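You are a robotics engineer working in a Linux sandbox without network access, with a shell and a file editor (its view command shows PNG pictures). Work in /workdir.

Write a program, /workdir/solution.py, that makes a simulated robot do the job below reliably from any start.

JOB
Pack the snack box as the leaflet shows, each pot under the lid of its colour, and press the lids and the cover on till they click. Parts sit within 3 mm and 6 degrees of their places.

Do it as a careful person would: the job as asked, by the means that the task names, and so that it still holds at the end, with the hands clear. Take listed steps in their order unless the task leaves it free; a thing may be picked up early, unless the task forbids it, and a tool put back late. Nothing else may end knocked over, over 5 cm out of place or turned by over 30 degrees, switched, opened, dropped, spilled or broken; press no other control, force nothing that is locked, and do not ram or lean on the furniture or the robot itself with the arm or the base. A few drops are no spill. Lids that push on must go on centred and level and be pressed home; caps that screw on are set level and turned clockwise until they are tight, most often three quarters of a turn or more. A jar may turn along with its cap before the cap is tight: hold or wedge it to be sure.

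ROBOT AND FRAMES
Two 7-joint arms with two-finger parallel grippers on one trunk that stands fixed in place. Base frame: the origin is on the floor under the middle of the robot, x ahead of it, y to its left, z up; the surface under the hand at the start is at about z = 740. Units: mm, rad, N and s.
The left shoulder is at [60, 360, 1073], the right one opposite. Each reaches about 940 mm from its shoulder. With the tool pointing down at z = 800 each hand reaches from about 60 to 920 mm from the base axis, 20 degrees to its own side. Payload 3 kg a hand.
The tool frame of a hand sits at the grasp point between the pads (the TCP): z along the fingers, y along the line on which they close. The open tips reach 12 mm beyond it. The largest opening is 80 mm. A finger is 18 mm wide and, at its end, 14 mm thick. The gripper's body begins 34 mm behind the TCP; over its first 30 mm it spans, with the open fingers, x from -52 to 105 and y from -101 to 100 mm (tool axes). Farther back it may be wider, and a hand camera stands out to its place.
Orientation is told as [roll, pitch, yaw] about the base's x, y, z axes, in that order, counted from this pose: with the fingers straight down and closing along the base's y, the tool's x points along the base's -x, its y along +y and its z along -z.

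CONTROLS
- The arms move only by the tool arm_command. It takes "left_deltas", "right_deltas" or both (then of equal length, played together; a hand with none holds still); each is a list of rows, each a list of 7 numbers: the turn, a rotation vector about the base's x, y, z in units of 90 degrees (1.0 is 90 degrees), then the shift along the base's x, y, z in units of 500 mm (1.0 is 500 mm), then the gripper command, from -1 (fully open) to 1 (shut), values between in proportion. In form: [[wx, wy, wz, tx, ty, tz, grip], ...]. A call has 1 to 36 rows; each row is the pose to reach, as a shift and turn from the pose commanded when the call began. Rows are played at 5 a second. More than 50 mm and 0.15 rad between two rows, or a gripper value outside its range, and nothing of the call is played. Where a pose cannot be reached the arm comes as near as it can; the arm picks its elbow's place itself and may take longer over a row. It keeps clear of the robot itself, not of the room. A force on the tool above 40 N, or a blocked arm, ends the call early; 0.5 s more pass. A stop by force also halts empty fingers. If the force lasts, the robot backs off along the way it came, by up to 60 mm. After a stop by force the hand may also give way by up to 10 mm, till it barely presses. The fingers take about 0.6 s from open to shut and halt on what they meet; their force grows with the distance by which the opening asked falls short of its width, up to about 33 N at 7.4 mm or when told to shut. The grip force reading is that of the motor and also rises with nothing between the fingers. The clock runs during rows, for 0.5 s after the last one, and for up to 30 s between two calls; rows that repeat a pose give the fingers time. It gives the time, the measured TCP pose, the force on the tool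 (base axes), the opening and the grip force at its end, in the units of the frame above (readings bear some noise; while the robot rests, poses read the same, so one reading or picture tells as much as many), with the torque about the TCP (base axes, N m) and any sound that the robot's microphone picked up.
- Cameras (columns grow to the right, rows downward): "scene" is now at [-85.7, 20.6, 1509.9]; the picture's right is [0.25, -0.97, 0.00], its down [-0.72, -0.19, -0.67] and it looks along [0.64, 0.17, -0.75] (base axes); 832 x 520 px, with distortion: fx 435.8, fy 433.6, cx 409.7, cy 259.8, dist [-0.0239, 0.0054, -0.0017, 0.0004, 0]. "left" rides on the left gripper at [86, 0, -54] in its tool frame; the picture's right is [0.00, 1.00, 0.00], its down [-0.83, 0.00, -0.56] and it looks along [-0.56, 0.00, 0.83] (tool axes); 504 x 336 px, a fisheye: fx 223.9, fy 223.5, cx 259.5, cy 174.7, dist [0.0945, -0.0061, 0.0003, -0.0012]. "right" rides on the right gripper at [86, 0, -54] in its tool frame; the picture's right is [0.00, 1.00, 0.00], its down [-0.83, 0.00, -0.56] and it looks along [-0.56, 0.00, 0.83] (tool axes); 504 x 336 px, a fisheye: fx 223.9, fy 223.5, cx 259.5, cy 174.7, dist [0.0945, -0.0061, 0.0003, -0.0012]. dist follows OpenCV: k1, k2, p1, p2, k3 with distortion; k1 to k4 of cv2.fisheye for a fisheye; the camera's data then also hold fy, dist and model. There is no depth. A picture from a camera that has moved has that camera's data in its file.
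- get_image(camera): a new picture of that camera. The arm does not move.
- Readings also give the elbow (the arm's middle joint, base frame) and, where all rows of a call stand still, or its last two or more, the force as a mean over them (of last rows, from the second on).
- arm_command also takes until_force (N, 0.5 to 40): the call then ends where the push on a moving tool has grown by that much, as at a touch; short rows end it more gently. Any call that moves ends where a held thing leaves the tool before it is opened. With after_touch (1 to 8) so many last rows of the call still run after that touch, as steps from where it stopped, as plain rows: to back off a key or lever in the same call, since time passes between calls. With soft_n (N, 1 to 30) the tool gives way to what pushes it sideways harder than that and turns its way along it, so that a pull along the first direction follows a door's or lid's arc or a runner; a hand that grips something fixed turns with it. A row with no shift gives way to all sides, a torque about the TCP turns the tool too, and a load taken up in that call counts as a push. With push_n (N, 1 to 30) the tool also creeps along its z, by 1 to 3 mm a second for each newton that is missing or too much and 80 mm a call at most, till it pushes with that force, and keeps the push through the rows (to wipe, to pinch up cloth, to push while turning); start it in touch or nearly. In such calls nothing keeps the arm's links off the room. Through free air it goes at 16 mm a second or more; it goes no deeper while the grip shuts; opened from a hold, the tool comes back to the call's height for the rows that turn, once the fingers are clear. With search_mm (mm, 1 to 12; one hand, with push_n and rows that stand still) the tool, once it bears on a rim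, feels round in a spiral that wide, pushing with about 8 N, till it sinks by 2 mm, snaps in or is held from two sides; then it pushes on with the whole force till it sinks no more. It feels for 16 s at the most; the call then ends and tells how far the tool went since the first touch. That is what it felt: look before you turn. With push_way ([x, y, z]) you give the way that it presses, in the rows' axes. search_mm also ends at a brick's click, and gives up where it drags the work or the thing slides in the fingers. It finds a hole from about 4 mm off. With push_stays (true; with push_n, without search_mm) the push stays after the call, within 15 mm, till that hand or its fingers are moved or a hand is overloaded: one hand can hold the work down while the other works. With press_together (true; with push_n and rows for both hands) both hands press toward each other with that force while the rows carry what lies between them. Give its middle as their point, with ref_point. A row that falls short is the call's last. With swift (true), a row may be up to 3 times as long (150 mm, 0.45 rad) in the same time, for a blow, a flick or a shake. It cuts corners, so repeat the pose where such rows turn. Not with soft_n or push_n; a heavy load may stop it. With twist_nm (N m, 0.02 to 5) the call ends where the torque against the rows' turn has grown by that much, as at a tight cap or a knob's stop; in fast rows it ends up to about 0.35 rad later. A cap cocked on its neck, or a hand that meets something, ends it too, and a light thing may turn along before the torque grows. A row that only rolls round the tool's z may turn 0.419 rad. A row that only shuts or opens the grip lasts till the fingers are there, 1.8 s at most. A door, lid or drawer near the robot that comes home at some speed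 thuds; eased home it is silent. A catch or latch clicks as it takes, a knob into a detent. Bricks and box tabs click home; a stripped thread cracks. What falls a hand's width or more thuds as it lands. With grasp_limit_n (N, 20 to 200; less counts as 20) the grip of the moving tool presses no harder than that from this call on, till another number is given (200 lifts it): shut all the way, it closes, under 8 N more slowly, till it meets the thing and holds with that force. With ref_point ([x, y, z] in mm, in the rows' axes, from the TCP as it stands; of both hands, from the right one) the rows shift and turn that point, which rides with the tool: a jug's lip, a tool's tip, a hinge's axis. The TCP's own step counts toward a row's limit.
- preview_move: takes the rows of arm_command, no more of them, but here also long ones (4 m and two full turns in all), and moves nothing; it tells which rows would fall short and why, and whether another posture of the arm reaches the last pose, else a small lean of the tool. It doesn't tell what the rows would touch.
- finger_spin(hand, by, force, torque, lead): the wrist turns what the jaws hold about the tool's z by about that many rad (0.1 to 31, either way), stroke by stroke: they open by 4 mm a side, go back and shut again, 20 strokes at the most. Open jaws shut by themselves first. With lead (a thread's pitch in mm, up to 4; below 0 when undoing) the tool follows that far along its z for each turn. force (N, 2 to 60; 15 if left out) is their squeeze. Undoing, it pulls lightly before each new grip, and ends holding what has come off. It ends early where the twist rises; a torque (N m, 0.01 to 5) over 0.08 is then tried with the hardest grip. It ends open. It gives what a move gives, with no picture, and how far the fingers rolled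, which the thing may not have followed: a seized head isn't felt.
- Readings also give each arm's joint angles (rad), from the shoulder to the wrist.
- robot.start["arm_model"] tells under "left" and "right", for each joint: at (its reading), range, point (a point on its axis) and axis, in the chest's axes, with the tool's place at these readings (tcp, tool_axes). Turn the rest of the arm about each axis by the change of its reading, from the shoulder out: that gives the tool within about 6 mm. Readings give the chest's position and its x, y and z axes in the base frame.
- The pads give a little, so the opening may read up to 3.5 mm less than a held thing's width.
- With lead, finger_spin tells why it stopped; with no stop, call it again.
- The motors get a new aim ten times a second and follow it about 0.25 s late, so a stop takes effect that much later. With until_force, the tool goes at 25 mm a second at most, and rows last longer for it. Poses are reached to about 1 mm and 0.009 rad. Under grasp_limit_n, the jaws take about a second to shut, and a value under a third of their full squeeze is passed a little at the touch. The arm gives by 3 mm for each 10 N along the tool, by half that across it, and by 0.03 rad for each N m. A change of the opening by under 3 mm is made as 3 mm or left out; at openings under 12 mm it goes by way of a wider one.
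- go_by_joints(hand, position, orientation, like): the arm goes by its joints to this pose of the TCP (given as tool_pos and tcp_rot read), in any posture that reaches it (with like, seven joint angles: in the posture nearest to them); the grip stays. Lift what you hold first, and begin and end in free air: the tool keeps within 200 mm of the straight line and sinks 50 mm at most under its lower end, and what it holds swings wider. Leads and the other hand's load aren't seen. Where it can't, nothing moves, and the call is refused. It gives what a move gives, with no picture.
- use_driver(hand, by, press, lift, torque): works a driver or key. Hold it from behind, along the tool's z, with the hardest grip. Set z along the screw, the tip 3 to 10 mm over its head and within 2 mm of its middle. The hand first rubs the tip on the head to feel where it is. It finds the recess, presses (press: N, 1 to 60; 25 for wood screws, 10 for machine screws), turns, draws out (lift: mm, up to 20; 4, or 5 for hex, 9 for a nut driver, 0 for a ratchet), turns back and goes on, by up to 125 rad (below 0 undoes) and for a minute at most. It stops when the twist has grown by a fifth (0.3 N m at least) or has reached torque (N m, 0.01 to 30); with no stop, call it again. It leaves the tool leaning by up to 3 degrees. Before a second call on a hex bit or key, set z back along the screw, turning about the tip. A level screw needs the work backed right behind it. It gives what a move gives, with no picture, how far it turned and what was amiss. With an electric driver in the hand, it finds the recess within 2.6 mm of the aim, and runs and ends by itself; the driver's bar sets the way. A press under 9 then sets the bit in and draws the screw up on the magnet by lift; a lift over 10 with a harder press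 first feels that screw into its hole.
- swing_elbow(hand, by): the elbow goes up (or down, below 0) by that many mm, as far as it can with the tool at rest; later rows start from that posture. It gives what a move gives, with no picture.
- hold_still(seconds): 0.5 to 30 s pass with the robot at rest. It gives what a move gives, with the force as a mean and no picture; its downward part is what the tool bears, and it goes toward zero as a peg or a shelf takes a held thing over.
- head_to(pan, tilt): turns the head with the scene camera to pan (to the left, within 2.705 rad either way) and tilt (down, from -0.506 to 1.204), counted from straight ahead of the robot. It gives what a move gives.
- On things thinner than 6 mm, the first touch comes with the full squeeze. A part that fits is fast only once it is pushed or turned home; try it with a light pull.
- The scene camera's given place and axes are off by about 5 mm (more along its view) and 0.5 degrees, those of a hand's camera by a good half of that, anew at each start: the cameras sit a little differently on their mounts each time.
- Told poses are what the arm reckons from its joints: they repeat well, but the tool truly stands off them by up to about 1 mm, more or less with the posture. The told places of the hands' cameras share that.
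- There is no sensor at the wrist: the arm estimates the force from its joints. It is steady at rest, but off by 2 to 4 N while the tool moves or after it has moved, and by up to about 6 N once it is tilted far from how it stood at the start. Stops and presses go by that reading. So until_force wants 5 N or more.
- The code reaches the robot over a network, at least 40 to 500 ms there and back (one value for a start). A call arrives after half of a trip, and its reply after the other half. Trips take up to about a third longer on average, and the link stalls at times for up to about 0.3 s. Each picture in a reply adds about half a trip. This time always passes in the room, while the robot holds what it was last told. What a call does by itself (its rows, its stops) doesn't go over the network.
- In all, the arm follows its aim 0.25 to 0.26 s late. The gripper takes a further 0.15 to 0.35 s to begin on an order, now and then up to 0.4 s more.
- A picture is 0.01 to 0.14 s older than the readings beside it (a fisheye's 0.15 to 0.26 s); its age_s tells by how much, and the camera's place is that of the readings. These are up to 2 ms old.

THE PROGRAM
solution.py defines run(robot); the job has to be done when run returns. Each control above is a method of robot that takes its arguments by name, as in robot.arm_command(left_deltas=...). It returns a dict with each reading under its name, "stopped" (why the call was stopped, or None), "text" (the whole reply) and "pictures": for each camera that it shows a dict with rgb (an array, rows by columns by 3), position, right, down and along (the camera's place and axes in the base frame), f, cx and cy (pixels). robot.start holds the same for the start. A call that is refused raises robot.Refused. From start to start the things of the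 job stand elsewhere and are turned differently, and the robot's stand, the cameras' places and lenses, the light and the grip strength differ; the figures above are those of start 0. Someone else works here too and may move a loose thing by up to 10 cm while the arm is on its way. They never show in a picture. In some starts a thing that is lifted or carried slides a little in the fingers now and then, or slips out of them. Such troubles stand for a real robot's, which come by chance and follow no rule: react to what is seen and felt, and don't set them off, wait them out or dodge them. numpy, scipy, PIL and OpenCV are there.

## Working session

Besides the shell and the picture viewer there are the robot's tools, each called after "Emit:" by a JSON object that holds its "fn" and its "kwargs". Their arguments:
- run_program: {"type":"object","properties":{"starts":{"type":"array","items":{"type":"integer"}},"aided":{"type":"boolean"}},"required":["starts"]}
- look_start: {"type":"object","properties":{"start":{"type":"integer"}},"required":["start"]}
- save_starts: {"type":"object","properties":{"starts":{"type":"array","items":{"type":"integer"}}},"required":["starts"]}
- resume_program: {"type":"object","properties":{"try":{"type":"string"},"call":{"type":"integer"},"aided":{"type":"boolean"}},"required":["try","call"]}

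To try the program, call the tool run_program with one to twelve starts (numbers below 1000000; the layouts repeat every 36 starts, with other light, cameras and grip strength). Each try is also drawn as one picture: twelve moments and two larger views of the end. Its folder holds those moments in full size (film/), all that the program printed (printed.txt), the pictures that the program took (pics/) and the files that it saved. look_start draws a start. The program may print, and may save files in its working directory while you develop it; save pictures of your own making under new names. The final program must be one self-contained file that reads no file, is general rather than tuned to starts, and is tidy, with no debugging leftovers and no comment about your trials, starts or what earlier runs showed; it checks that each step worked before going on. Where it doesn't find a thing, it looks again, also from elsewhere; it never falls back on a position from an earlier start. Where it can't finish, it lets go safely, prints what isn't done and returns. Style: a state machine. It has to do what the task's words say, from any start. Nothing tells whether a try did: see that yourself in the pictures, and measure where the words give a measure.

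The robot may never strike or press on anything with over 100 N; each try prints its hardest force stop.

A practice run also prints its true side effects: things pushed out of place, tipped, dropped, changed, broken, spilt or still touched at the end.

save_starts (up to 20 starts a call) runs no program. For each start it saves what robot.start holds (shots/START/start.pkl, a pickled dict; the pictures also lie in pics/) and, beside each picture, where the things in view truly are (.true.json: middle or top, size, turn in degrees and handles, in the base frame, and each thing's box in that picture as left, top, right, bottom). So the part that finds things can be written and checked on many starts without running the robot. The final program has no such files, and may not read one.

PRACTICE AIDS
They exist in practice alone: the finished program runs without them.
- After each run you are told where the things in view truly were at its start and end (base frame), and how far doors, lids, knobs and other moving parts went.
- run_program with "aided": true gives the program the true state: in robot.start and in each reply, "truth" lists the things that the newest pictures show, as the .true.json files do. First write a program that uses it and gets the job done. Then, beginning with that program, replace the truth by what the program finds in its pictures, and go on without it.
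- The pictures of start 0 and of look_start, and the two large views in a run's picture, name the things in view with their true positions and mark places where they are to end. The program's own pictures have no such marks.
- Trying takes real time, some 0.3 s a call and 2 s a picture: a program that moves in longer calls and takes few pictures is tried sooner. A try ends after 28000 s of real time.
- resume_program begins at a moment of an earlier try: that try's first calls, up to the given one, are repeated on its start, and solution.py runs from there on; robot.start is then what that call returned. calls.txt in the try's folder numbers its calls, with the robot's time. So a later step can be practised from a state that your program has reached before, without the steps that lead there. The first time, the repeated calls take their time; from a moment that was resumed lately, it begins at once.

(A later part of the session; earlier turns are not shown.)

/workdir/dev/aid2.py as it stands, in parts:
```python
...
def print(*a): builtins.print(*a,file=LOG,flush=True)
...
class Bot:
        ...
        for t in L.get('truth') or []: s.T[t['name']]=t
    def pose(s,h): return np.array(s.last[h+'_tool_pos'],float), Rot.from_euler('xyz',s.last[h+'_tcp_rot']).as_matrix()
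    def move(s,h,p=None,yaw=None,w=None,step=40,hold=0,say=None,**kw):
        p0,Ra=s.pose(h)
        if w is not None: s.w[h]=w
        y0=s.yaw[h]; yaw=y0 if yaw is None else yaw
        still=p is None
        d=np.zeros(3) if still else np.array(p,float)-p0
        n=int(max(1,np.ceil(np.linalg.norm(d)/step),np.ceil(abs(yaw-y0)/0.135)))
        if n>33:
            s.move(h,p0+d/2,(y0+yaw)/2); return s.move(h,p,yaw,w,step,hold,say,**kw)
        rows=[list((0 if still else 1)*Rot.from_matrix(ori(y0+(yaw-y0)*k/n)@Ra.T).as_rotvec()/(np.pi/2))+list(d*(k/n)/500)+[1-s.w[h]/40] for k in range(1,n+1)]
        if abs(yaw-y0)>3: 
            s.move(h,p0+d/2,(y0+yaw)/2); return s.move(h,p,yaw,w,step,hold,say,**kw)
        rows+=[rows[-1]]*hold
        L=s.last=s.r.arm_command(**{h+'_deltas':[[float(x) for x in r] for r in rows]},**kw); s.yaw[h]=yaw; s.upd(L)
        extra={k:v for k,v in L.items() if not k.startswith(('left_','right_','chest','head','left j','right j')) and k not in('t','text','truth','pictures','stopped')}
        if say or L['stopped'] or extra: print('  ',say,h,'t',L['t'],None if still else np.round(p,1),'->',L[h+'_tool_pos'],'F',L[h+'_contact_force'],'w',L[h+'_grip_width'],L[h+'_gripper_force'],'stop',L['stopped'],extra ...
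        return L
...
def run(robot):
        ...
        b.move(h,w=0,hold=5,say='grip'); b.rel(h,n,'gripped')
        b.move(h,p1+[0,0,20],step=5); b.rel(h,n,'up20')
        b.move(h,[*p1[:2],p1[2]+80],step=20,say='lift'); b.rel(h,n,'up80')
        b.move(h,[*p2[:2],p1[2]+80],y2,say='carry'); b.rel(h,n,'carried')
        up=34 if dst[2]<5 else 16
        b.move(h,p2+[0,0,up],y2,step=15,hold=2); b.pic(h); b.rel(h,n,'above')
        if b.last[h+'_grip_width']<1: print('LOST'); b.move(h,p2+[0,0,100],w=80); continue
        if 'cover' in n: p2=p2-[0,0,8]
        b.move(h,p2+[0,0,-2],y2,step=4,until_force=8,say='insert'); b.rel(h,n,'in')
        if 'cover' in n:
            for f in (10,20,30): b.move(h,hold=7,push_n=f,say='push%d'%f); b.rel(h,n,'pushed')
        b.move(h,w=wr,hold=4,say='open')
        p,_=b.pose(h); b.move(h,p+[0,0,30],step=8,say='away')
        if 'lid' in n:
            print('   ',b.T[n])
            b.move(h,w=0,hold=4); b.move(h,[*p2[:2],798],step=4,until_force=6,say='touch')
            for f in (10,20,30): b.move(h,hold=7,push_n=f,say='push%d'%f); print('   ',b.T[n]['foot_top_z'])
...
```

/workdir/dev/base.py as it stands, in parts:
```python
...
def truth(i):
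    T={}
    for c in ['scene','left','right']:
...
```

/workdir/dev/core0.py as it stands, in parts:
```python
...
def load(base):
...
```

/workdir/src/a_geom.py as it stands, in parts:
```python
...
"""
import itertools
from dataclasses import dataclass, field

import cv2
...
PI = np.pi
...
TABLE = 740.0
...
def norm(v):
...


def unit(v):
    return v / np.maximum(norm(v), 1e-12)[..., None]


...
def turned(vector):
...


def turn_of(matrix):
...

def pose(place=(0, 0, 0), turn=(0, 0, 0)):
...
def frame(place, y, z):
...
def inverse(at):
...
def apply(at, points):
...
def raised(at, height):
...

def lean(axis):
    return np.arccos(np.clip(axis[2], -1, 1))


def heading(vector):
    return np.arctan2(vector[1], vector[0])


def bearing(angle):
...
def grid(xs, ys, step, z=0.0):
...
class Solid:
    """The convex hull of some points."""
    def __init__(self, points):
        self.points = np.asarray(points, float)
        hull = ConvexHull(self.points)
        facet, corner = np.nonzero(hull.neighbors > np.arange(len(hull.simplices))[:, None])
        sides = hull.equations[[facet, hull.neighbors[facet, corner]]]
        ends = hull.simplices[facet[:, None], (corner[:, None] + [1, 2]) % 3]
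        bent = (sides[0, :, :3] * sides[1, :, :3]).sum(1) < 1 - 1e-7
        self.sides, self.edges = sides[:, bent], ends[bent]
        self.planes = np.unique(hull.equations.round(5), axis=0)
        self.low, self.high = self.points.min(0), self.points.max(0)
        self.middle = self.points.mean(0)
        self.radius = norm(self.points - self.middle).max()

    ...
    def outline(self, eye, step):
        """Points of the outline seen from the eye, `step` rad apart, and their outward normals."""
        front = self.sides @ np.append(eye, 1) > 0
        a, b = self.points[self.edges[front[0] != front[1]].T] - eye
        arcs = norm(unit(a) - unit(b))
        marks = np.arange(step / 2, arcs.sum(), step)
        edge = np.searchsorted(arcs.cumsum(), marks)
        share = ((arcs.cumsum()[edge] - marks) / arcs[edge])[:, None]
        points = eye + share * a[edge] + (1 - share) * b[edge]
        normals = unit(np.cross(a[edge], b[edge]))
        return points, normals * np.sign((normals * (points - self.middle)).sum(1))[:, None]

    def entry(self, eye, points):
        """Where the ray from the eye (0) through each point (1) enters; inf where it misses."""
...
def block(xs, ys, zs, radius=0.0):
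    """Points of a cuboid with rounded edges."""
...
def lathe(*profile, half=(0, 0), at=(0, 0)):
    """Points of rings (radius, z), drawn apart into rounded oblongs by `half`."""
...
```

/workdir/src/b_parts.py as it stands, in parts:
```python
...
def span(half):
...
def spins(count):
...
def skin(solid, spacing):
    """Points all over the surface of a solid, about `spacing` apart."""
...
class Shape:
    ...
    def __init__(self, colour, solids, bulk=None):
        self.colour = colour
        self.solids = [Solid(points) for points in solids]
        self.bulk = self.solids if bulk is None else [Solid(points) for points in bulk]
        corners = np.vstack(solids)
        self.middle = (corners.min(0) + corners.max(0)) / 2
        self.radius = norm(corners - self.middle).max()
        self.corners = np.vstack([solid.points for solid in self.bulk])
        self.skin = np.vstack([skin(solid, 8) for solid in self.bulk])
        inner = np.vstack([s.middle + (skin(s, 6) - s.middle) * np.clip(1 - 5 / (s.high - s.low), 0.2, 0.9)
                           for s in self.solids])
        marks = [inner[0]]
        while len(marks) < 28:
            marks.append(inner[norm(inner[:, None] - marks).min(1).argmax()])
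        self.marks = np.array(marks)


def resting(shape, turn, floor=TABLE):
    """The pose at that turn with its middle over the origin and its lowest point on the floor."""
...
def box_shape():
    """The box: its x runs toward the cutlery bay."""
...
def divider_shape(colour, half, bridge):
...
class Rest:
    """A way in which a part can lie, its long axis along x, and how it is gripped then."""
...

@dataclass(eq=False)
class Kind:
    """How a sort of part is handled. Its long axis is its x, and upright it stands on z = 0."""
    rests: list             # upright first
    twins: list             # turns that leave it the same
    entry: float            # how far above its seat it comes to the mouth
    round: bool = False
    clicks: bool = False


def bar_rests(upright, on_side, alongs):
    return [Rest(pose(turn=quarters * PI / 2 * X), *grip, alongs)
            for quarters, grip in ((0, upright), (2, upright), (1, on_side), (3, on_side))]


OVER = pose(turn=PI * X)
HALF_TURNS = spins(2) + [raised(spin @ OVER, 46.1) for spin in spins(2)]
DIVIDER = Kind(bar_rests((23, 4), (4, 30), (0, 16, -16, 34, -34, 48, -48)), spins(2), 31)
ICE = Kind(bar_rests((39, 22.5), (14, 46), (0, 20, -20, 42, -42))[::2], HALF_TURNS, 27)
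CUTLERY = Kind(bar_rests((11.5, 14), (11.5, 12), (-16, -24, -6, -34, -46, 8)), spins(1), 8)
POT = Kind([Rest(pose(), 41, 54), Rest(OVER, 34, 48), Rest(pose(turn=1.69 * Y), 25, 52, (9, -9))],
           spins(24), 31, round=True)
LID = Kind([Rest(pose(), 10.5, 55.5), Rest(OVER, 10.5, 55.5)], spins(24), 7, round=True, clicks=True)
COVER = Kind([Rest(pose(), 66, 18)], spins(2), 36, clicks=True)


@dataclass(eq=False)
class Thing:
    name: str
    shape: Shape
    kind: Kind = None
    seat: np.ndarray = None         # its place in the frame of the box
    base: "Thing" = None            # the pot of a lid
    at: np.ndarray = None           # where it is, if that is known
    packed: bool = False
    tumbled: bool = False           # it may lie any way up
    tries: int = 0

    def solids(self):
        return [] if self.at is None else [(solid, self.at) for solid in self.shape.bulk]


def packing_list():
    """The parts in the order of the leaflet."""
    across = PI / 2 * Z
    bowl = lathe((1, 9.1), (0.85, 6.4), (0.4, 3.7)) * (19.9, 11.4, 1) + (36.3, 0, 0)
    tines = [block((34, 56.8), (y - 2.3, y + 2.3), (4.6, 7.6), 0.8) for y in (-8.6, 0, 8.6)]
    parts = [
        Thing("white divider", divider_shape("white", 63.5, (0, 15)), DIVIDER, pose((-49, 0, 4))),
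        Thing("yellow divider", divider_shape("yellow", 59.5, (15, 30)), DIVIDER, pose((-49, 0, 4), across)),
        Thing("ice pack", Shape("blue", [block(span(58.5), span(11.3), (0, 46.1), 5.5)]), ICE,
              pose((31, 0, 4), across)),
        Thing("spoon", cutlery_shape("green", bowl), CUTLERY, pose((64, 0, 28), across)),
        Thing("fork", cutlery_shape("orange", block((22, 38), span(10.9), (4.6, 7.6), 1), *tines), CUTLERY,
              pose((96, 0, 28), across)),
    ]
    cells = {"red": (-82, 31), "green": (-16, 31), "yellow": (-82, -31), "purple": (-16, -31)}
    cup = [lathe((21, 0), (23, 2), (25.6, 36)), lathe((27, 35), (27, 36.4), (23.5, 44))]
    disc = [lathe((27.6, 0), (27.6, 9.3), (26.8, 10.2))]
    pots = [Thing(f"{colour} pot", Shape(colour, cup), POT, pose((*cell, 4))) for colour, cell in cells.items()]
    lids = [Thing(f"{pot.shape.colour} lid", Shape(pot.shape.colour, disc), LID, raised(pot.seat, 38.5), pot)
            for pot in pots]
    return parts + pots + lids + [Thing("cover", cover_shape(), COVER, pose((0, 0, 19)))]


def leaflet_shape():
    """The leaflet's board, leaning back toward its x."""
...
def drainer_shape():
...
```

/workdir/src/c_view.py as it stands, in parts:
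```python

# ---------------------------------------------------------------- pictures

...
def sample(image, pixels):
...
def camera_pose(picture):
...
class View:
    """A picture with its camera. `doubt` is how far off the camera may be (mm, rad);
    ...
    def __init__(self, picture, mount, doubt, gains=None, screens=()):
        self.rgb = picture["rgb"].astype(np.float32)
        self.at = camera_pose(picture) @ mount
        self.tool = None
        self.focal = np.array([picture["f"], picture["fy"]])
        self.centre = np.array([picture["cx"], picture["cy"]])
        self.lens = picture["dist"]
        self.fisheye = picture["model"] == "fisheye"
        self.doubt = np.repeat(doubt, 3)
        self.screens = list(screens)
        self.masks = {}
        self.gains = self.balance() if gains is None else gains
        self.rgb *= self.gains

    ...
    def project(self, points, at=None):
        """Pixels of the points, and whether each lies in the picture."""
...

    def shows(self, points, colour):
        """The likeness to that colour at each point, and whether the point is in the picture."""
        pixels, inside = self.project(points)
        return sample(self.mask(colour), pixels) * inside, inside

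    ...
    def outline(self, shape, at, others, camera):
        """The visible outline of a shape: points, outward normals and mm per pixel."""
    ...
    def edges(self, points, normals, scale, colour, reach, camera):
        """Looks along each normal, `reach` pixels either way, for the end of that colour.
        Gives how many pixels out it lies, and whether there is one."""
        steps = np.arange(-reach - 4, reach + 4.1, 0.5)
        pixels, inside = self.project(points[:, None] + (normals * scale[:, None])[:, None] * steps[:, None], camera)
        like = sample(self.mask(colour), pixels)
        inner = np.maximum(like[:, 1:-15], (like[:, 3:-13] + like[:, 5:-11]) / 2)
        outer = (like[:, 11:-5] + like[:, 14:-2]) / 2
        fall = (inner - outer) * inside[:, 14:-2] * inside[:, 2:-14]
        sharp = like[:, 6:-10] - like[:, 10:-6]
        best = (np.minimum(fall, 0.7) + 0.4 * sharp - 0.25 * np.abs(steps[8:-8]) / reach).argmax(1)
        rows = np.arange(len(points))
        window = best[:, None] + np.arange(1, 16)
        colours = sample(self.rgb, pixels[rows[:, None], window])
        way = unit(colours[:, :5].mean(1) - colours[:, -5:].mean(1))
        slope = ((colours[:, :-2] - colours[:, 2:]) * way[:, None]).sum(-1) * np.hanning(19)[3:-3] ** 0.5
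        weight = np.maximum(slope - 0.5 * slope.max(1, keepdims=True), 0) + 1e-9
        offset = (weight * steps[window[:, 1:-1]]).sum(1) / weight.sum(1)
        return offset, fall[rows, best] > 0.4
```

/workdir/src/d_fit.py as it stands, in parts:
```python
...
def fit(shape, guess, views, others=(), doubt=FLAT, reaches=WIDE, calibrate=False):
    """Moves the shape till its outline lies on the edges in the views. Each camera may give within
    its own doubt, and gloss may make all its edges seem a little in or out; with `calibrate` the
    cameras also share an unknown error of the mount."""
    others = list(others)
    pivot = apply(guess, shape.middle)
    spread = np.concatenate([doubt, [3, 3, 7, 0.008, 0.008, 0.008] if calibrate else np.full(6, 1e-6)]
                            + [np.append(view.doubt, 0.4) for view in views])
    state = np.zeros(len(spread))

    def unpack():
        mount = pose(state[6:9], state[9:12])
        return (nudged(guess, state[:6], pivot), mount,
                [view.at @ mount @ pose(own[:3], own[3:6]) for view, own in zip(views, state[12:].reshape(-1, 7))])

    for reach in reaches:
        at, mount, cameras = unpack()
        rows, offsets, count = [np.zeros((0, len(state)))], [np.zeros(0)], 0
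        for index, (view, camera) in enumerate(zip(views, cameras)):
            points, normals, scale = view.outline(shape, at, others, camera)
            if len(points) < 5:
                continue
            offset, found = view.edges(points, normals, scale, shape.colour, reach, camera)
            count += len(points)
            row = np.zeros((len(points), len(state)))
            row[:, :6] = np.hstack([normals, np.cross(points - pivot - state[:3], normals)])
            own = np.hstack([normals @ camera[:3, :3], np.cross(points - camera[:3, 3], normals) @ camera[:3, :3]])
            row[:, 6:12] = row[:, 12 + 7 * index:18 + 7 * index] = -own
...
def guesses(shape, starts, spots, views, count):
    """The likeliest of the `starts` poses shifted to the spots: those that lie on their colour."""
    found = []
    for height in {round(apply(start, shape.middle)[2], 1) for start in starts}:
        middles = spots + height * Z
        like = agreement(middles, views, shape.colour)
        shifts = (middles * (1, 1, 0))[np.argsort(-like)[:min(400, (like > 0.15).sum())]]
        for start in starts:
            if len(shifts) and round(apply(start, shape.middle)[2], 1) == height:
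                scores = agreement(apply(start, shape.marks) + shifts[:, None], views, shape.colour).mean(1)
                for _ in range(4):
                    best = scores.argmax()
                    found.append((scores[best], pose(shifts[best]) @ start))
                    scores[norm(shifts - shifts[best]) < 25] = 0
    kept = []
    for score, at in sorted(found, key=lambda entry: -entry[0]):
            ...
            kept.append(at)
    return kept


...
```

```bash
cd /workdir; python3 - <<'E'
import re
s=open('src/a_geom.py').read()
s=s.replace('''import itertools
from dataclasses import dataclass, field
''','''import copy
import itertools
from dataclasses import dataclass
from enum import Enum
''')
s=s.replace('''def unit(v):''','''def dot(a, b):
    return (a * b).sum(-1)


def unit(v):''')
s=s.replace('''def lean(axis):
    return np.arccos(np.clip(axis[2], -1, 1))
''','''def lean(axis):
    return np.arccos(np.clip(axis[..., 2], -1, 1))


def level(vector):
    return vector * (1, 1, 0)
''')
s=s.replace("(sides[0, :, :3] * sides[1, :, :3]).sum(1) <","dot(sides[0, :, :3], sides[1, :, :3]) <")
s=s.replace("np.sign((normals * (points - self.middle)).sum(1))","np.sign(dot(normals, points - self.middle))")
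s+='''

def solid_gap(points, solids, least=30.0):
    """The least distance, up to `least`, from the points to the (solid, pose) pairs."""
    for solid, at in solids:
        local = apply(inverse(at), points)
        reach = max(least, 0)
        local = local[((local > solid.low - reach) & (local < solid.high + reach)).all(1)]
        if len(local):
            least = min(least, solid.gap(local).min())
    return least
'''
open('src/a_geom.py','w').write(s)

s=open('src/b_parts.py').read()
a=s.index('@dataclass(eq=False)\nclass Kind'); b=s.index('def packing_list')
s=s[:a]+'''@dataclass(eq=False)
class Kind:
    """How a sort of part is handled. Its long axis is its x, and upright it stands on z = 0."""
    rests: list             # upright first
    twins: list             # turns that leave it the same
    entry: float            # how far above its seat it comes to the mouth
    hover: float            # how far above its seat the aim is taken
    release: float          # the opening that lets go of it in the box
    round: bool = False
    clicks: bool = False


def bar_rests(upright, on_side, alongs):
    return [Rest(pose(turn=quarters * PI / 2 * X), *grip, alongs)
            for quarters, grip in ((0, upright), (1, on_side), (3, on_side), (2, upright))]


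OVER = pose(turn=PI * X)
HALF_TURNS = spins(2) + [raised(spin @ OVER, 46.1) for spin in spins(2)]
DIVIDER = Kind(bar_rests((23, 4), (4, 30), (0, 16, -16, 34, -34, 48, -48)), spins(2), 31, 45, 12)
ICE = Kind(bar_rests((39, 22.5), (14, 46), (0, 20, -20, 42, -42))[:2], HALF_TURNS, 27, 45, 30)
CUTLERY = Kind([Rest(pose(), 11.5, 14, (-16, -24, -6, -34, -46, 8))], spins(1), 8, 40, 18.5)
POT = Kind([Rest(pose(), 41, 54), Rest(OVER, 34, 48), Rest(pose(turn=1.48 * Y), 25, 52, (-9, 9))],
           spins(24), 31, 62, 59, round=True)
LID = Kind([Rest(pose(), 10.5, 55.5), Rest(OVER, 10.5, 55.5)], spins(24), 9, 50, 61, round=True, clicks=True)
COVER = Kind([Rest(pose(), 66, 18)], spins(2), 36, 50, 40, clicks=True)


@dataclass(eq=False)
class Thing:
    name: str
    shape: Shape
    kind: Kind = None
    seat: np.ndarray = None         # its place in the frame of the box
    base: "Thing" = None            # the part that it fits onto
    at: np.ndarray = None           # where it is, if that is known
    packed: bool = False
    clicked: bool = False
    tumbled: bool = False           # it may lie any way up
    tries: int = 0

    @property
    def middle(self):
        return apply(self.at, self.shape.middle)

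    def solids(self):
        return [] if self.at is None else [(solid, self.at) for solid in self.shape.bulk]


'''+s[b:]
s=s.replace('''    parts = [
        Thing("white divider", divider_shape("white", 63.5, (0, 15)), DIVIDER, pose((-49, 0, 4))),
        Thing("yellow divider", divider_shape("yellow", 59.5, (15, 30)), DIVIDER, pose((-49, 0, 4), across)),
''','''    white = Thing("white divider", divider_shape("white", 63.5, (0, 15)), DIVIDER, pose((-49, 0, 4)))
    parts = [
        white,
        Thing("yellow divider", divider_shape("yellow", 59.5, (15, 30)), DIVIDER, pose((-49, 0, 4), across), white),
''')
s=s.replace("raised(pot.seat, 38.5)","raised(pot.seat, 37)").replace("COVER, pose((0, 0, 19))","COVER, pose((0, 0, 18))")
s=s.replace('''        self.corners = np.vstack([solid.points''','''        self.top = corners[:, 2].max() * Z
        self.corners = np.vstack([solid.points''')
open('src/b_parts.py','w').write(s)

s=open('src/c_view.py').read()
s=s.replace('''        self.masks = {}
''','''        self.masks, self.claimed = {}, None
''')
s=s.replace('''    def shows(self, points, colour):
        """The likeness to that colour at each point, and whether the point is in the picture."""
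        pixels, inside = self.project(points)
''','''    def without(self, things):
        """A copy of this view that tells nothing where those things are."""
        view = copy.copy(self)
        view.claimed = np.zeros(self.rgb.shape[:2], np.uint8)
        for thing in things:
            pixels, inside = self.project(apply(thing.at, thing.shape.skin))
            if inside.any():
                cv2.fillConvexPoly(view.claimed, cv2.convexHull(pixels[inside].round().astype(np.int32)), 1)
        view.claimed = cv2.dilate(view.claimed, np.ones((7, 7), np.uint8))
        return view

    def shows(self, points, colour):
        """The likeness to that colour at each point, and whether the picture tells of that point."""
        pixels, inside = self.project(points)
        if self.claimed is not None:
            inside &= sample(self.claimed, pixels) == 0
''')
s=s.replace("slope = ((colours[:, :-2] - colours[:, 2:]) * way[:, None]).sum(-1) *","slope = dot(colours[:, :-2] - colours[:, 2:], way[:, None]) *")
open('src/c_view.py','w').write(s)

s=open('src/d_fit.py').read()
s=s.replace('''    others = list(others)
    pivot = apply(guess, shape.middle)
''','''    pivot = apply(guess, shape.middle)
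    before = [[(solid, at) for solid, at in others
               if norm(np.cross(unit(pivot - view.at[:3, 3]), apply(at, solid.middle) - pivot))
               < solid.radius + shape.radius + 15] for view in views]
''').replace("view.outline(shape, at, others, camera)","view.outline(shape, at, before[index], camera)")
s=s.replace("(middles * (1, 1, 0))[","level(middles)[")
open('src/d_fit.py','w').write(s)
E
cat > src/e_arm.py <<'E'


# ---------------------------------------------------------------- the arms

TIP = Solid(block(span(9), (0, 14), (-1, 12)))
SHANK = Solid(np.vstack([block(span(9), (0, 14), (-5, -1)), block(span(10), (8, 24), (-21, -20)),
                         block(span(10), (8, 30), (-35, -34))]))
PALM = Solid(block(span(21), span(102), (-105, -34)))
HOUSINGS = [Solid(block((-53, -20), span(18), (-79, -41))), Solid(block((20, 112), span(14), (-100, -58))),
            Solid(block((74, 112), span(14), (-81, -46))), Solid(lathe((50, -105), (50, -250)))]
FINGER_SKIN = np.vstack([skin(TIP, 4.5), skin(SHANK, 6)])
BODY_SKIN = np.vstack([skin(PALM, 17)] + [skin(solid, 12) for solid in HOUSINGS[:3]] + [skin(HOUSINGS[3], 35)])
DOWN = pose(turn=PI * Y)


def finger_poses(opening):
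    return [spin @ pose(opening / 2 * Y) for spin in spins(2)]


def hand_skin(opening):
    return np.vstack([BODY_SKIN] + [apply(at, FINGER_SKIN) for at in finger_poses(opening)])


def hand_solids(at, opening):
    return ([(solid, at @ finger) for finger in finger_poses(opening) for solid in (TIP, SHANK)]
            + [(solid, at) for solid in [PALM] + HOUSINGS])


def backed(tool, distance):
    return tool @ pose(-distance * Z)


class Dropped(Exception):
    """What the hand held has left it."""


class Reach:
    """What one arm can reach. The twist is the turn of its last joint from the middle of its range."""

    def __init__(self, side):
        self.side = side
        self.sign = 1 if side == "left" else -1
        self.shoulder = np.array([60, 360 * self.sign, 1073])
        self.park = pose((400, 520 * self.sign, 1000)) @ DOWN

    def outward(self, place, axis):
        way = place - 207 * axis - self.shoulder
        return unit(way - dot(way, axis)[..., None] * axis)

    def neutral(self, place, axis):
        way = self.outward(place, axis)
        return unit(way + self.sign * np.cross(axis, way))

    def twist(self, at):
        x, axis = at[..., :3, 0], at[..., :3, 2]
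        zero = self.neutral(at[..., :3, 3], axis)
        return np.arctan2(dot(x, np.cross(axis, zero)), -dot(x, zero))

    def posed(self, place, axis, twist):
        x = -turned(-axis * twist) @ self.neutral(place, axis)
        return frame(place, np.cross(axis, x), axis)

    def slack(self, at):
        """How far the arm is from being stretched out; negative where the pose is out of reach."""
        place, axis = at[..., :3, 3], at[..., :3, 2]
        stretch = norm(place - 207 * axis - 88 * self.outward(place, axis) - self.shoulder)
        return np.where((np.abs(self.twist(at)) < 2.68) & (stretch > 230), 715 - stretch, -99)

    def strain(self, at):
        """The cost of a pose to this arm."""
        slack = self.slack(at)
        return np.where(slack > 0, cramp(slack, 30) + 0.2 * self.twist(at) ** 2 - slack / 200 + 2, np.inf)

    def path(self, start, goal, step):
        """Poses up to `step` apart on a straight line, turning the way that the wrist allows."""
        swing = np.cross(start[:3, 2], goal[:3, 2])
        swing = unit(swing) * np.arctan2(norm(swing), start[:3, 2] @ goal[:3, 2])
        twists = self.twist(start), self.twist(goal)
        count = int(norm(goal[:3, 3] - start[:3, 3]) / step) + 1
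        while True:
            poses = [self.posed((1 - s) * start[:3, 3] + s * goal[:3, 3], turned(s * swing) @ start[:3, 2],
                                (1 - s) * twists[0] + s * twists[1]) for s in np.linspace(0, 1, count + 1)]
            turn = max(norm(turn_of(inverse(a) @ b)) for a, b in zip(poses, poses[1:]))
            if turn < 0.13 or count > 120:
                return poses[1:]
            count = int(count * turn / 0.125) + 1

    def course(self, start, stops, step):
        poses = [start]
        for stop in stops:
            poses += self.path(poses[-1], stop, step)
        return poses[1:]


def cramp(gap, wanted):
    """The cost of having less room than wanted."""
    return 6 * np.maximum(0, 1 - gap / wanted) ** 2


class Arm(Reach):
    """One arm with its gripper and camera. Both arms share the newest readings."""

    def __init__(self, robot, side, readings):
        super().__init__(side)
        self.robot, self.readings = robot, readings
        self.opening = 80.0
        self.load = 0.0             # the width of what it holds
        self.clicked = False
        self.eye = inverse(self.at) @ camera_pose(robot.start["pictures"][side])
        self.mount, self.doubt, self.gains = np.eye(4), (3, 0.006), None

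    @property
    def at(self):
        at = pose(self.readings[self.side + "_tool_pos"])
        at[:3, :3] = Rotation.from_euler("xyz", self.readings[self.side + "_tcp_rot"]).as_matrix() * (-1, 1, -1)
        return at

    @property
    def width(self):
        return self.readings[self.side + "_grip_width"]

    @property
    def force(self):
        return np.array(self.readings[self.side + "_contact_force"])

    def rows(self, base, poses):
        rows = [[*turn_of(at @ inverse(base)) / (PI / 2), *(at - base)[:3, 3] / 500, 1 - self.opening / 40]
                for at in poses]
        return {self.side + "_deltas": np.array(rows).tolist()}

    def play(self, poses, **options):
        """Goes through the poses, counted from where the tool stands. True if nothing stopped it."""
        base = self.at
        while poses:
            count = len(list(itertools.takewhile(lambda at: norm(turn_of(at @ inverse(base))) < 2.8, poses[:36])))
            reply = self.robot.arm_command(**self.rows(base, poses[:count]), **options)
            self.readings.update(reply)
            self.clicked |= "snap" in str(reply.get("heard"))
            if self.load and (self.width < self.load / 2 or "left the tool" in str(reply["stopped"])):
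                self.load = 0.0
                raise Dropped
            if reply["stopped"]:
                return False
            base, poses = poses[count - 1], poses[count:]
        return True

    def move(self, *stops, step=35, feel=None):
        """Goes by the stops and comes to rest; with `feel` it ends at a touch of so many newtons."""
        poses = self.course(self.at, stops, step)
        return self.play(poses + poses[-1:] * 2, **({"until_force": feel} if feel else {}))

    def shift(self, by, step=10, feel=None):
        return self.move(pose(by) @ self.at, step=step, feel=feel)

    def settle(self, goal):
        """Goes a short way to the goal and makes up for what it misses. True if it is there."""
        for _ in range(4):
            miss = inverse(goal) @ self.at
            if norm(miss[:3, 3]) < 0.3 and norm(turn_of(miss)) < 0.004:
                break
            if not self.move(goal, step=10):
                return False
        return norm((goal - self.at)[:3, 3]) < 2.5

    def open(self, opening):
        """Sets the fingers; 0 shuts them."""
        self.opening, self.load = float(np.clip(opening, 0, 80)), 0.0
        for _ in range(3):
            before = self.width
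            self.play([self.at] * 4)
            if abs(self.width - before) < 0.5 or abs(self.width - self.opening) < 1:
                break

    def look(self):
        picture = self.robot.get_image(camera=self.side)["pictures"][self.side]
        tool = camera_pose(picture) @ inverse(self.eye)
        view = View(picture, self.mount, self.doubt, self.gains, hand_solids(tool, self.width - 2)[:5])
        view.tool, self.gains = tool, view.gains
        return view

    def facing(self, target, distance, yaw):
        """The upright tool pose at which the camera has the target that far off, in the middle of its picture."""
        tool = pose(turn=yaw * Z) @ DOWN
        return pose(target - apply(tool @ self.eye, distance * Z)) @ tool
E
cat > src/f_plan.py <<'E'


# ---------------------------------------------------------------- planning

PITCHES = (0, 0.26, -0.26, 0.52, -0.52, 0.72, -0.72)
Aim = Enum("Aim", "PACK STAGE PASS DRAG")       # to its seat, to a better spot, to the other hand, nearer


@dataclass(eq=False)
class Grasp:
    tool: np.ndarray        # the tool in the part's frame as the fingers come down
    held: np.ndarray        # and once they have shut and drawn the part into line
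    width: float
    openings: tuple         # roomiest first
    cost: float
    plain: bool             # good for setting the part into the box

    def twin(self, twin):
        return Grasp(twin @ self.tool, twin @ self.held, self.width, self.openings, self.cost, self.plain)


@dataclass(eq=False)
class Pick:
    arm: Reach
    grasp: Grasp
    opening: float
    aim: Aim
    cost: float


def grasps_of(part):
    """The ways to grip a part, leaving out those that its twins give."""
    kind, result = part.kind, []
    for rest in kind.rests:
        upright = rest is kind.rests[0]
        back = inverse(resting(part.shape, rest.turn, 0))
        slants = [(0, 0)]
        if kind is DIVIDER and upright:
            slants += [(0, side * roll) for side in (1, -1) for roll in (0.07, 0.14, 0.2, 0.26)]
        elif kind in (ICE, CUTLERY):
            slants += [(side * skew, 0) for side in (1, -1) for skew in (0.45, 0.8)]
        for (rank, along), pitch, flip, (skew, roll) in itertools.product(
                enumerate(rest.alongs), PITCHES, spins(2), slants):
            if skew and abs(pitch) < 0.5 or roll and pitch:
                continue
            turn = flip @ pose(turn=(PI + pitch) * Y) @ pose(-3.5 * Z)
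            height = max(rest.pads - 4 * (pitch != 0 and rest.pads > 30) + 10 * abs(roll),
                         (1 if rest.pads < 5 else 2) - apply(turn, TIP.points)[:, 2].min())
            pads = back @ pose((along, 0, height))
            need = rest.width / np.cos(skew) + 18 * abs(np.tan(skew)) + 20 * abs(roll)
            result.append(Grasp(pads @ pose(turn=skew * Z + roll * X) @ turn, pads @ turn, rest.width,
                                tuple(min(need + spare, 80) for spare in (22, 14, 8)),
                                0.5 * rank + 4 * abs(pitch) + 10 * abs(skew) + 40 * abs(roll),
                                upright and not skew and (not pitch or kind is DIVIDER)))
    return result


class World:
    """The things as far as they are known, and the geometry of handling them."""

    def __init__(self, arms):
        self.arms = arms
        self.box = Thing("box", box_shape())
        self.leaflet = Thing("leaflet", leaflet_shape())
        self.drainer = Thing("drainer", drainer_shape())
        self.parts = packing_list()
        self.things = [self.box, self.leaflet, self.drainer] + self.parts
        self.grasps = {part: grasps_of(part) for part in self.parts}

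    def other(self, arm):
        return next(other for other in self.arms if other is not arm)

    def known(self, but=None):
        return [thing for thing in self.things if thing is not but and thing.at is not None]

    def solids(self, but=None):
        return [pair for thing in self.known(but) for pair in thing.solids()]

    def move_box(self, at):
        for part in self.parts:
            if part.packed:
                part.at = at @ inverse(self.box.at) @ part.at
        self.box.at = at

    def seat(self, part):
        """Where the part has to go: its place in the box, shifted with the part that it fits onto."""
        seat, base = self.box.at @ part.seat, part.base
        if base is None or not base.packed or part.clicked:
            return seat
        return pose(level(apply(base.at, base.shape.top) - apply(self.box.at @ base.seat, base.shape.top))) @ seat

    def misfit(self, part):
        """How far the part is off its place, as a share of the 3 mm and 6 degrees allowed."""
        off = inverse(self.box.at @ part.seat) @ part.at
        angle = lean(off[:3, 2]) if part.kind.round else min(norm(turn_of(off @ twin)) for twin in part.kind.twins)
        return max(norm(apply(off, part.shape.middle) - part.shape.middle) / 3, angle / np.radians(6))

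    # ---- room

    def gap(self, points, but=None):
        """The least distance, up to 30 mm, from the points to any thing but one."""
        least, low, high = 30.0, points.min(0) - 30, points.max(0) + 30
        for thing in self.known(but):
            corners = apply(thing.at, thing.shape.corners)
            if (corners.max(0) > low).all() and (corners.min(0) < high).all():
                near = ((points < corners.max(0) + 30) & (points > corners.min(0) - 30)).all(1)
                least = solid_gap(points[near], thing.solids(), least)
        return least

    def room(self, tool, opening, but=None):
        """The hand's least distance from things on its way straight down to that pose."""
        points = apply(tool, hand_skin(opening))
        if points[:, 2].min() < TABLE + 0.5:
            return -9
        least = self.gap(points, but)
        return least if least < -2 else min(least, self.gap(np.vstack([points + up * Z for up in (9, 20, 36, 60)]), but))

    def route(self, arm, start, goal, points):
        """Stops that take the points (in the tool's frame) up, over all things and down to the goal."""
        best = -np.inf, None
        for inward, height in itertools.product((0, 90, 180), range(780, 1041, 20)):
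            ends = [raised(at, max(0, height - at[2, 3])) for at in (start, goal)]
            vias = [pose(inward * unit(level(arm.shoulder - at[:3, 3]))) @ at for at in ends
                    if inward and arm.slack(at) < 200]
            poses = arm.course(ends[0], vias + ends[1:], 30)
            least = min(min(self.gap(swept), swept[:, 2].min() - TABLE) for swept in (apply(at, points) for at in poses))
            if least > best[0] + 2 and min(map(arm.slack, ends)) > -5:
                best = least, ends[:1] + vias + ends[1:]
            if best[0] >= 18:
                break
        return (best[1] or []) + [goal]

    # ---- grasps

    def seating(self, part, arm, held):
        """The cost and the twin with which the arm, holding the part so, sets it in best."""
        twins = np.array(part.kind.twins)
        tools = self.seat(part) @ twins @ held
        costs = np.where(lean(-tools[:, :3, 2]) < 0.8, arm.strain(tools) + cramp(arm.slack(tools), 25), np.inf)
        best = np.inf, None
        for index in np.argsort(costs):
            if costs[index] >= best[0]:
                break
            room = self.room(tools[index], part.kind.release - 3, part)
            if room > -2.5 and costs[index] + cramp(room, 4) < best[0]:
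                best = costs[index] + cramp(room, 4), twins[index]
        return best

    def options(self, part, at, plain):
        """The grasps of the part at that pose that an arm reaches, cheapest first: (cost, arm, grasp, twin)."""
        grasps = [grasp for grasp in self.grasps[part] if grasp.plain or not plain]
        tools = at @ np.array(part.kind.twins) @ np.array([grasp.tool for grasp in grasps])[:, None]
        tilt = np.abs(tools[..., 2, 1])
        own = np.where((tools[..., 2, 2] < -0.68) & (tilt < 0.35), [[grasp.cost] for grasp in grasps] + 8 * tilt, np.inf)
        costs = np.array([own + arm.strain(tools) for arm in self.arms])
        for side, index, twin in zip(*np.unravel_index(np.argsort(costs, axis=None), costs.shape)):
            if np.isinf(costs[side, index, twin]):
                return
            yield costs[side, index, twin], self.arms[side], grasps[index], part.kind.twins[twin]

    def opening_for(self, tool, grasp):
        """The cost of the room round that grasp, and the opening that gives most of it."""
        best = np.inf, None
        for opening in grasp.openings:
            room = self.room(tool, opening)
            if room > 1 and cramp(room, 7) < best[0]:
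                best = cramp(room, 7), opening
            if room >= (opening - grasp.openings[-1]) / 2 + 2 or room < -8:
                break
        return best

    def direct_pick(self, part):
        """The best grasp with which one arm takes the part from where it is to its seat."""
        best, least, seatings = None, np.inf, {}
        for cost, arm, grasp, twin in self.options(part, part.at, True):
            if cost + min(seatings.values(), default=0) > least - 0.5:
                break
            if (arm, grasp) not in seatings:
                seatings[arm, grasp] = self.seating(part, arm, grasp.held)[0]
            if cost + seatings[arm, grasp] < least - 0.5:
                extra, opening = self.opening_for(part.at @ twin @ grasp.tool, grasp)
                if cost + extra + seatings[arm, grasp] < least:
                    least = cost + extra + seatings[arm, grasp]
                    best = Pick(arm, grasp.twin(twin), opening, Aim.PACK, cost + extra)
        return best

    def pick(self, part):
        """The best grasp of the part: one that packs it, else one that brings it nearer to that."""
        best = self.direct_pick(part)
        for cost, arm, grasp, twin in self.options(part, part.at, False):
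            upright = max(-(other @ grasp.held)[2, 2] for other in part.kind.twins) > 0.7
            aim, cost = (Aim.STAGE, cost + 8) if upright and part.kind is not DIVIDER else (Aim.PASS, cost + 25)
            if best and cost > best.cost + (17 if aim is Aim.PASS else 0):
                break
            if best is None or cost < best.cost:
                extra, opening = self.opening_for(part.at @ twin @ grasp.tool, grasp)
                if cost + extra < (best.cost if best else np.inf) and (
                        aim is Aim.STAGE or self.partner(part, self.other(arm), grasp.held, grasp.width)):
                    best = Pick(arm, grasp.twin(twin), opening, aim, cost + extra)
        return best or self.drag_pick(part)

    def drag_pick(self, part):
        """For a flat part beyond any grasp: the shut fingertips bear on it at a slant."""
        if part.kind not in (LID, CUTLERY):
            return None
        arm = min(self.arms, key=lambda arm: norm(arm.shoulder - part.middle))
        outward = heading(part.middle - arm.shoulder)
        spot = (part.middle - 8 * bearing(outward) if part.kind.round else apply(part.at, (-8, 0, 0)))
        spot[2] = apply(part.at, part.shape.corners)[:, 2].max()
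        best = None
        for aside, slant, twist in itertools.product((0, 0.3, -0.3, 0.6, -0.6), (0.45, 0.6, 0.75), np.arange(-2.6, 2.7, 0.2)):
            tool = arm.posed(spot, np.sin(slant) * bearing(outward + aside) - np.cos(slant) * Z, twist)
            tips = apply(tool, np.vstack([apply(at, TIP.points) for at in finger_poses(0)]))
            lowest = tips[tips[:, 2] < tips[:, 2].min() + 1].mean(0)
            tool = pose(spot - lowest) @ tool
            cost = arm.strain(tool)
            if cost < (best.cost if best else np.inf):
                room = self.room(tool, 0, part)
                if room > 3 and cost + cramp(room, 8) < (best.cost if best else np.inf):
                    touch = inverse(part.at) @ tool
                    best = Pick(arm, Grasp(touch, touch, 0, (0,), 0, False), 0, Aim.DRAG, cost + cramp(room, 8))
        return best

    def staging(self, part, arm, held):
        """The nearest free pose at which the arm can set the part down so that it is easy to pack."""
        spots = grid((400, 721), (-420, 561), 35)
        twin = max(part.kind.twins, key=lambda twin: -(twin @ held)[2, 2])
        upright = resting(part.shape, pose()) @ twin
        best, before = (np.inf, None), part.at
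        for spot in spots[np.argsort(norm(spots - level(arm.at[:3, 3])))]:
            for spin in spins(8):
                part.at = pose(spot) @ spin @ upright
                tool = part.at @ held
                if arm.strain(tool) > 3 or self.gap(apply(part.at, part.shape.skin), part) < 25:
                    continue
                if self.room(tool, 70, part) > 10:
                    pick = self.direct_pick(part)
                    if pick and pick.cost < best[0]:
                        best = pick.cost, part.at
            if best[0] < 4:
                break
        part.at = before
        return best[1]

    def partner(self, part, taker, held, width):
        """A plain grasp with which the taker gets the part from the hand that holds it so."""
        giver, best = hand_solids(held, width + 14), (np.inf, None)
        for grasp in self.grasps[part]:
            if not grasp.plain or grasp.cost > best[0] or not np.allclose(grasp.tool, grasp.held):
                continue
            if part.kind is DIVIDER and self.seating(part, taker, grasp.held)[1] is None:
                continue
            for twin in part.kind.twins:
                way = np.vstack([apply(backed(twin @ grasp.held, back), hand_skin(grasp.openings[1])) for back in (0, 25)])
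                gap = solid_gap(way, giver)
                if gap > 4 and grasp.cost + cramp(gap, 20) < best[0]:
                    best = grasp.cost + cramp(gap, 20), grasp.twin(twin)
        return best[1]

    def meetings(self, giver, held, taken):
        """Poses of the part in mid-air at which both hands reach it, the easiest first."""
        taker = self.other(giver)
        across = unit((backed(taken, 150) - backed(held, 150))[:3, 3])
        middle = (held + taken)[:3, 3] / 2
        aligned = inverse(frame(middle, across, unit(np.cross(across, (0.3, 0.5, 0.8)))))
        found = []
        for yaw, roll, x in itertools.product((0, 0.4, -0.4), np.arange(0, 2 * PI, PI / 12), (480, 560)):
            at = pose((x, 0, 960), yaw * Z) @ pose(turn=roll * Y) @ pose(turn=(giver.sign + 1) * PI / 2 * Z) @ aligned
            cost = sum(arm.strain(at @ tool) + lean(-(at @ tool)[:3, 2]) ** 4 / 2
                       for arm, tool in ((giver, held), (taker, taken)))
            if cost < 20:
                found.append((cost, at))
        return [at for _, at in sorted(found, key=lambda entry: entry[0])]
E
cat > dev/plan36.py <<'E'
exec(open('base.py').read())
LF=pickle.load(open('leaflets.pkl','rb')); A=[Reach('left'),Reach('right')]; W=World(A)
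def desc(pk,at):
    t=at@pk.grasp.tool; sk=np.degrees(norm(turn_of(inverse(pk.grasp.held)@pk.grasp.tool)))
    return f"{pk.aim.name} {pk.arm.side[0]} c{pk.cost:.0f} ln{np.degrees(lean(-t[:3,2])):.0f} sk{sk:.0f} x{pk.grasp.held[0,3]:.0f} sl{pk.arm.slack(t):.0f} rm{W.room(t,pk.opening,p if pk.aim is Aim.DRAG else None):.0f}"
for i in map(int,sys.argv[1:]) if sys.argv[1:] else range(36):
    T=truth(i); t0=time.time(); msg=[]
    T.setdefault('drainer',pose((T['white divider'][:3,3]+T['yellow divider'][:3,3])/2-4*Z,turn_of(T['white divider'])))
    for t in W.things: t.at=T.get(t.name); t.packed=False
    W.leaflet.at=LF[i]
    for p in W.parts:
        pk=W.pick(p)
        if pk is None: msg.append(p.name+': NONE')
        elif pk.aim is not Aim.PACK or pk.cost>8.5:
            m=p.name+': '+desc(pk,p.at)
            if pk.aim is Aim.STAGE:
                pk.arm.at=p.at@pk.grasp.held; st=W.staging(p,pk.arm,pk.grasp.held); m+=' ->'+('NOSPOT' if st is None else '%.0f'%norm(level(st[:3,3]-p.at[:3,3])))
            msg.append(m)
        p.at=W.seat(p); p.packed=True
    print(i,'%.0fs'%(time.time()-t0),' | '.join(msg),flush=True)
E
cd dev; (python3 plan36.py $(seq 0 17) > /tmp/p1.txt 2>&1 &  python3 plan36.py $(seq 18 35) > /tmp/p2.txt 2>&1; wait); cat /tmp/p1.txt /tmp/p2.txt | cut -c1-330
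```

```text
0 4s spoon: STAGE l c25 ln30 sk46 x-48 sl11 rm6 ->436 | red pot: STAGE r c9 ln0 sk0 x-0 sl137 rm11 ->98 | green pot: STAGE r c11 ln15 sk0 x-0 sl24 rm11 ->154 | yellow pot: STAGE l c11 ln15 sk0 x0 sl27 rm11 ->184 | green lid: STAGE r c10 ln0 sk0 x-0 sl28 rm11 ->204
1 0s spoon: PACK l c10 ln0 sk0 x8 sl3 rm7
2 0s 
3 1s yellow divider: PACK r c15 ln30 sk0 x50 sl2 rm2 | fork: STAGE l c22 ln41 sk26 x10 sl15 rm7 ->255
4 1s fork: STAGE l c12 ln30 sk0 x-14 sl31 rm11 ->151
5 2s spoon: DRAG l c6 ln43 sk0 x2 sl9 rm13 | red lid: STAGE r c9 ln0 sk0 x-0 sl116 rm11 ->139
6 1s 
7 1s red lid: STAGE r c11 ln15 sk0 x0 sl32 rm11 ->115 | green lid: STAGE r c11 ln15 sk0 x-0 sl36 rm11 ->69
8 1s spoon: STAGE l c13 ln30 sk0 x-26 sl21 rm11 ->209 | green lid: STAGE r c11 ln15 sk0 x-0 sl30 rm11 ->87 | purple lid: DRAG r c3 ln43 sk0 x5 sl24 rm15
9 1s spoon: STAGE l c24 ln41 sk46 x-22 sl15 rm7 ->167
10 2s spoon: STAGE l c16 ln30 sk26 x-18 sl64 rm6 ->314 | red lid: STAGE r c8 ln0 sk0 x0 sl318 rm11 ->37
11 1s fork: STAGE l c13 ln15 sk0 x-47 sl108 rm8 ->105
12 1s yellow lid: STAGE r c13 ln30 sk0 x-1 sl26 rm4 ->170
13 1s yellow divider: PACK l c12 ln8 sk8 x-34 sl19 rm4 | spoon: STAGE l c20 ln41 sk26 x-19 sl11 rm9 ->299
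14 0s 
15 1s fork: STAGE l c10 ln0 sk0 x-16 sl183 rm5 ->18
16 1s 
17 1s ice pack: STAGE l c13 ln30 sk0 x-22 sl21 rm11 ->211 | fork: STAGE l c15 ln30 sk0 x10 sl23 rm10 ->174 | red lid: STAGE r c12 ln30 sk0 x-1 sl22 rm11 ->190
18 1s red lid: STAGE r c9 ln0 sk0 x0 sl118 rm11 ->38 | green lid: STAGE l c11 ln15 sk0 x-0 sl38 rm11 ->72 | yellow lid: STAGE r c10 ln0 sk0 x-0 sl41 rm11 ->132
19 1s 
20 1s red lid: STAGE r c11 ln15 sk0 x1 sl28 rm11 ->152
21 1s yellow divider: PACK l c16 ln8 sk8 x-16 sl0 rm4 | red pot: STAGE r c11 ln15 sk0 x0 sl23 rm11 ->184 | yellow pot: STAGE r c17 ln41 sk0 x1 sl8 rm9 ->219
22 0s 
23 0s fork: STAGE l c12 ln30 sk0 x-18 sl23 rm11 ->193
24 1s spoon: STAGE l c12 ln30 sk0 x-18 sl33 rm11 ->244 | red lid: STAGE r c12 ln15 sk0 x1 sl19 rm11 ->172
25 1s ice pack: STAGE l c12 ln15 sk0 x21 sl24 rm11 ->185
26 1s spoon: PACK l c10 ln0 sk0 x-46 sl1 rm11 | red pot: STAGE r c11 ln15 sk0 x1 sl35 rm11 ->148
27 1s green lid: DRAG r c3 ln43 sk0 x-10 sl23 rm11
28 0s ice pack: STAGE l c16 ln30 sk0 x-44 sl13 rm11 ->238
29 2s spoon: STAGE l c16 ln30 sk26 x-18 sl91 rm9 ->332
30 1s green lid: STAGE l c11 ln15 sk0 x0 sl39 rm7 ->94 | yellow lid: STAGE r c11 ln15 sk0 x-1 sl48 rm11 ->101
31 1s yellow lid: STAGE r c10 ln0 sk0 x-0 sl97 rm11 ->69
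32 0s 
33 1s spoon: STAGE l c16 ln30 sk0 x-48 sl12 rm11 ->191
34 2s yellow divider: PACK l c10 ln8 sk8 x16 sl25 rm4 | fork: STAGE l c22 ln41 sk46 x-14 sl17 rm7 ->199
35 2s 
```

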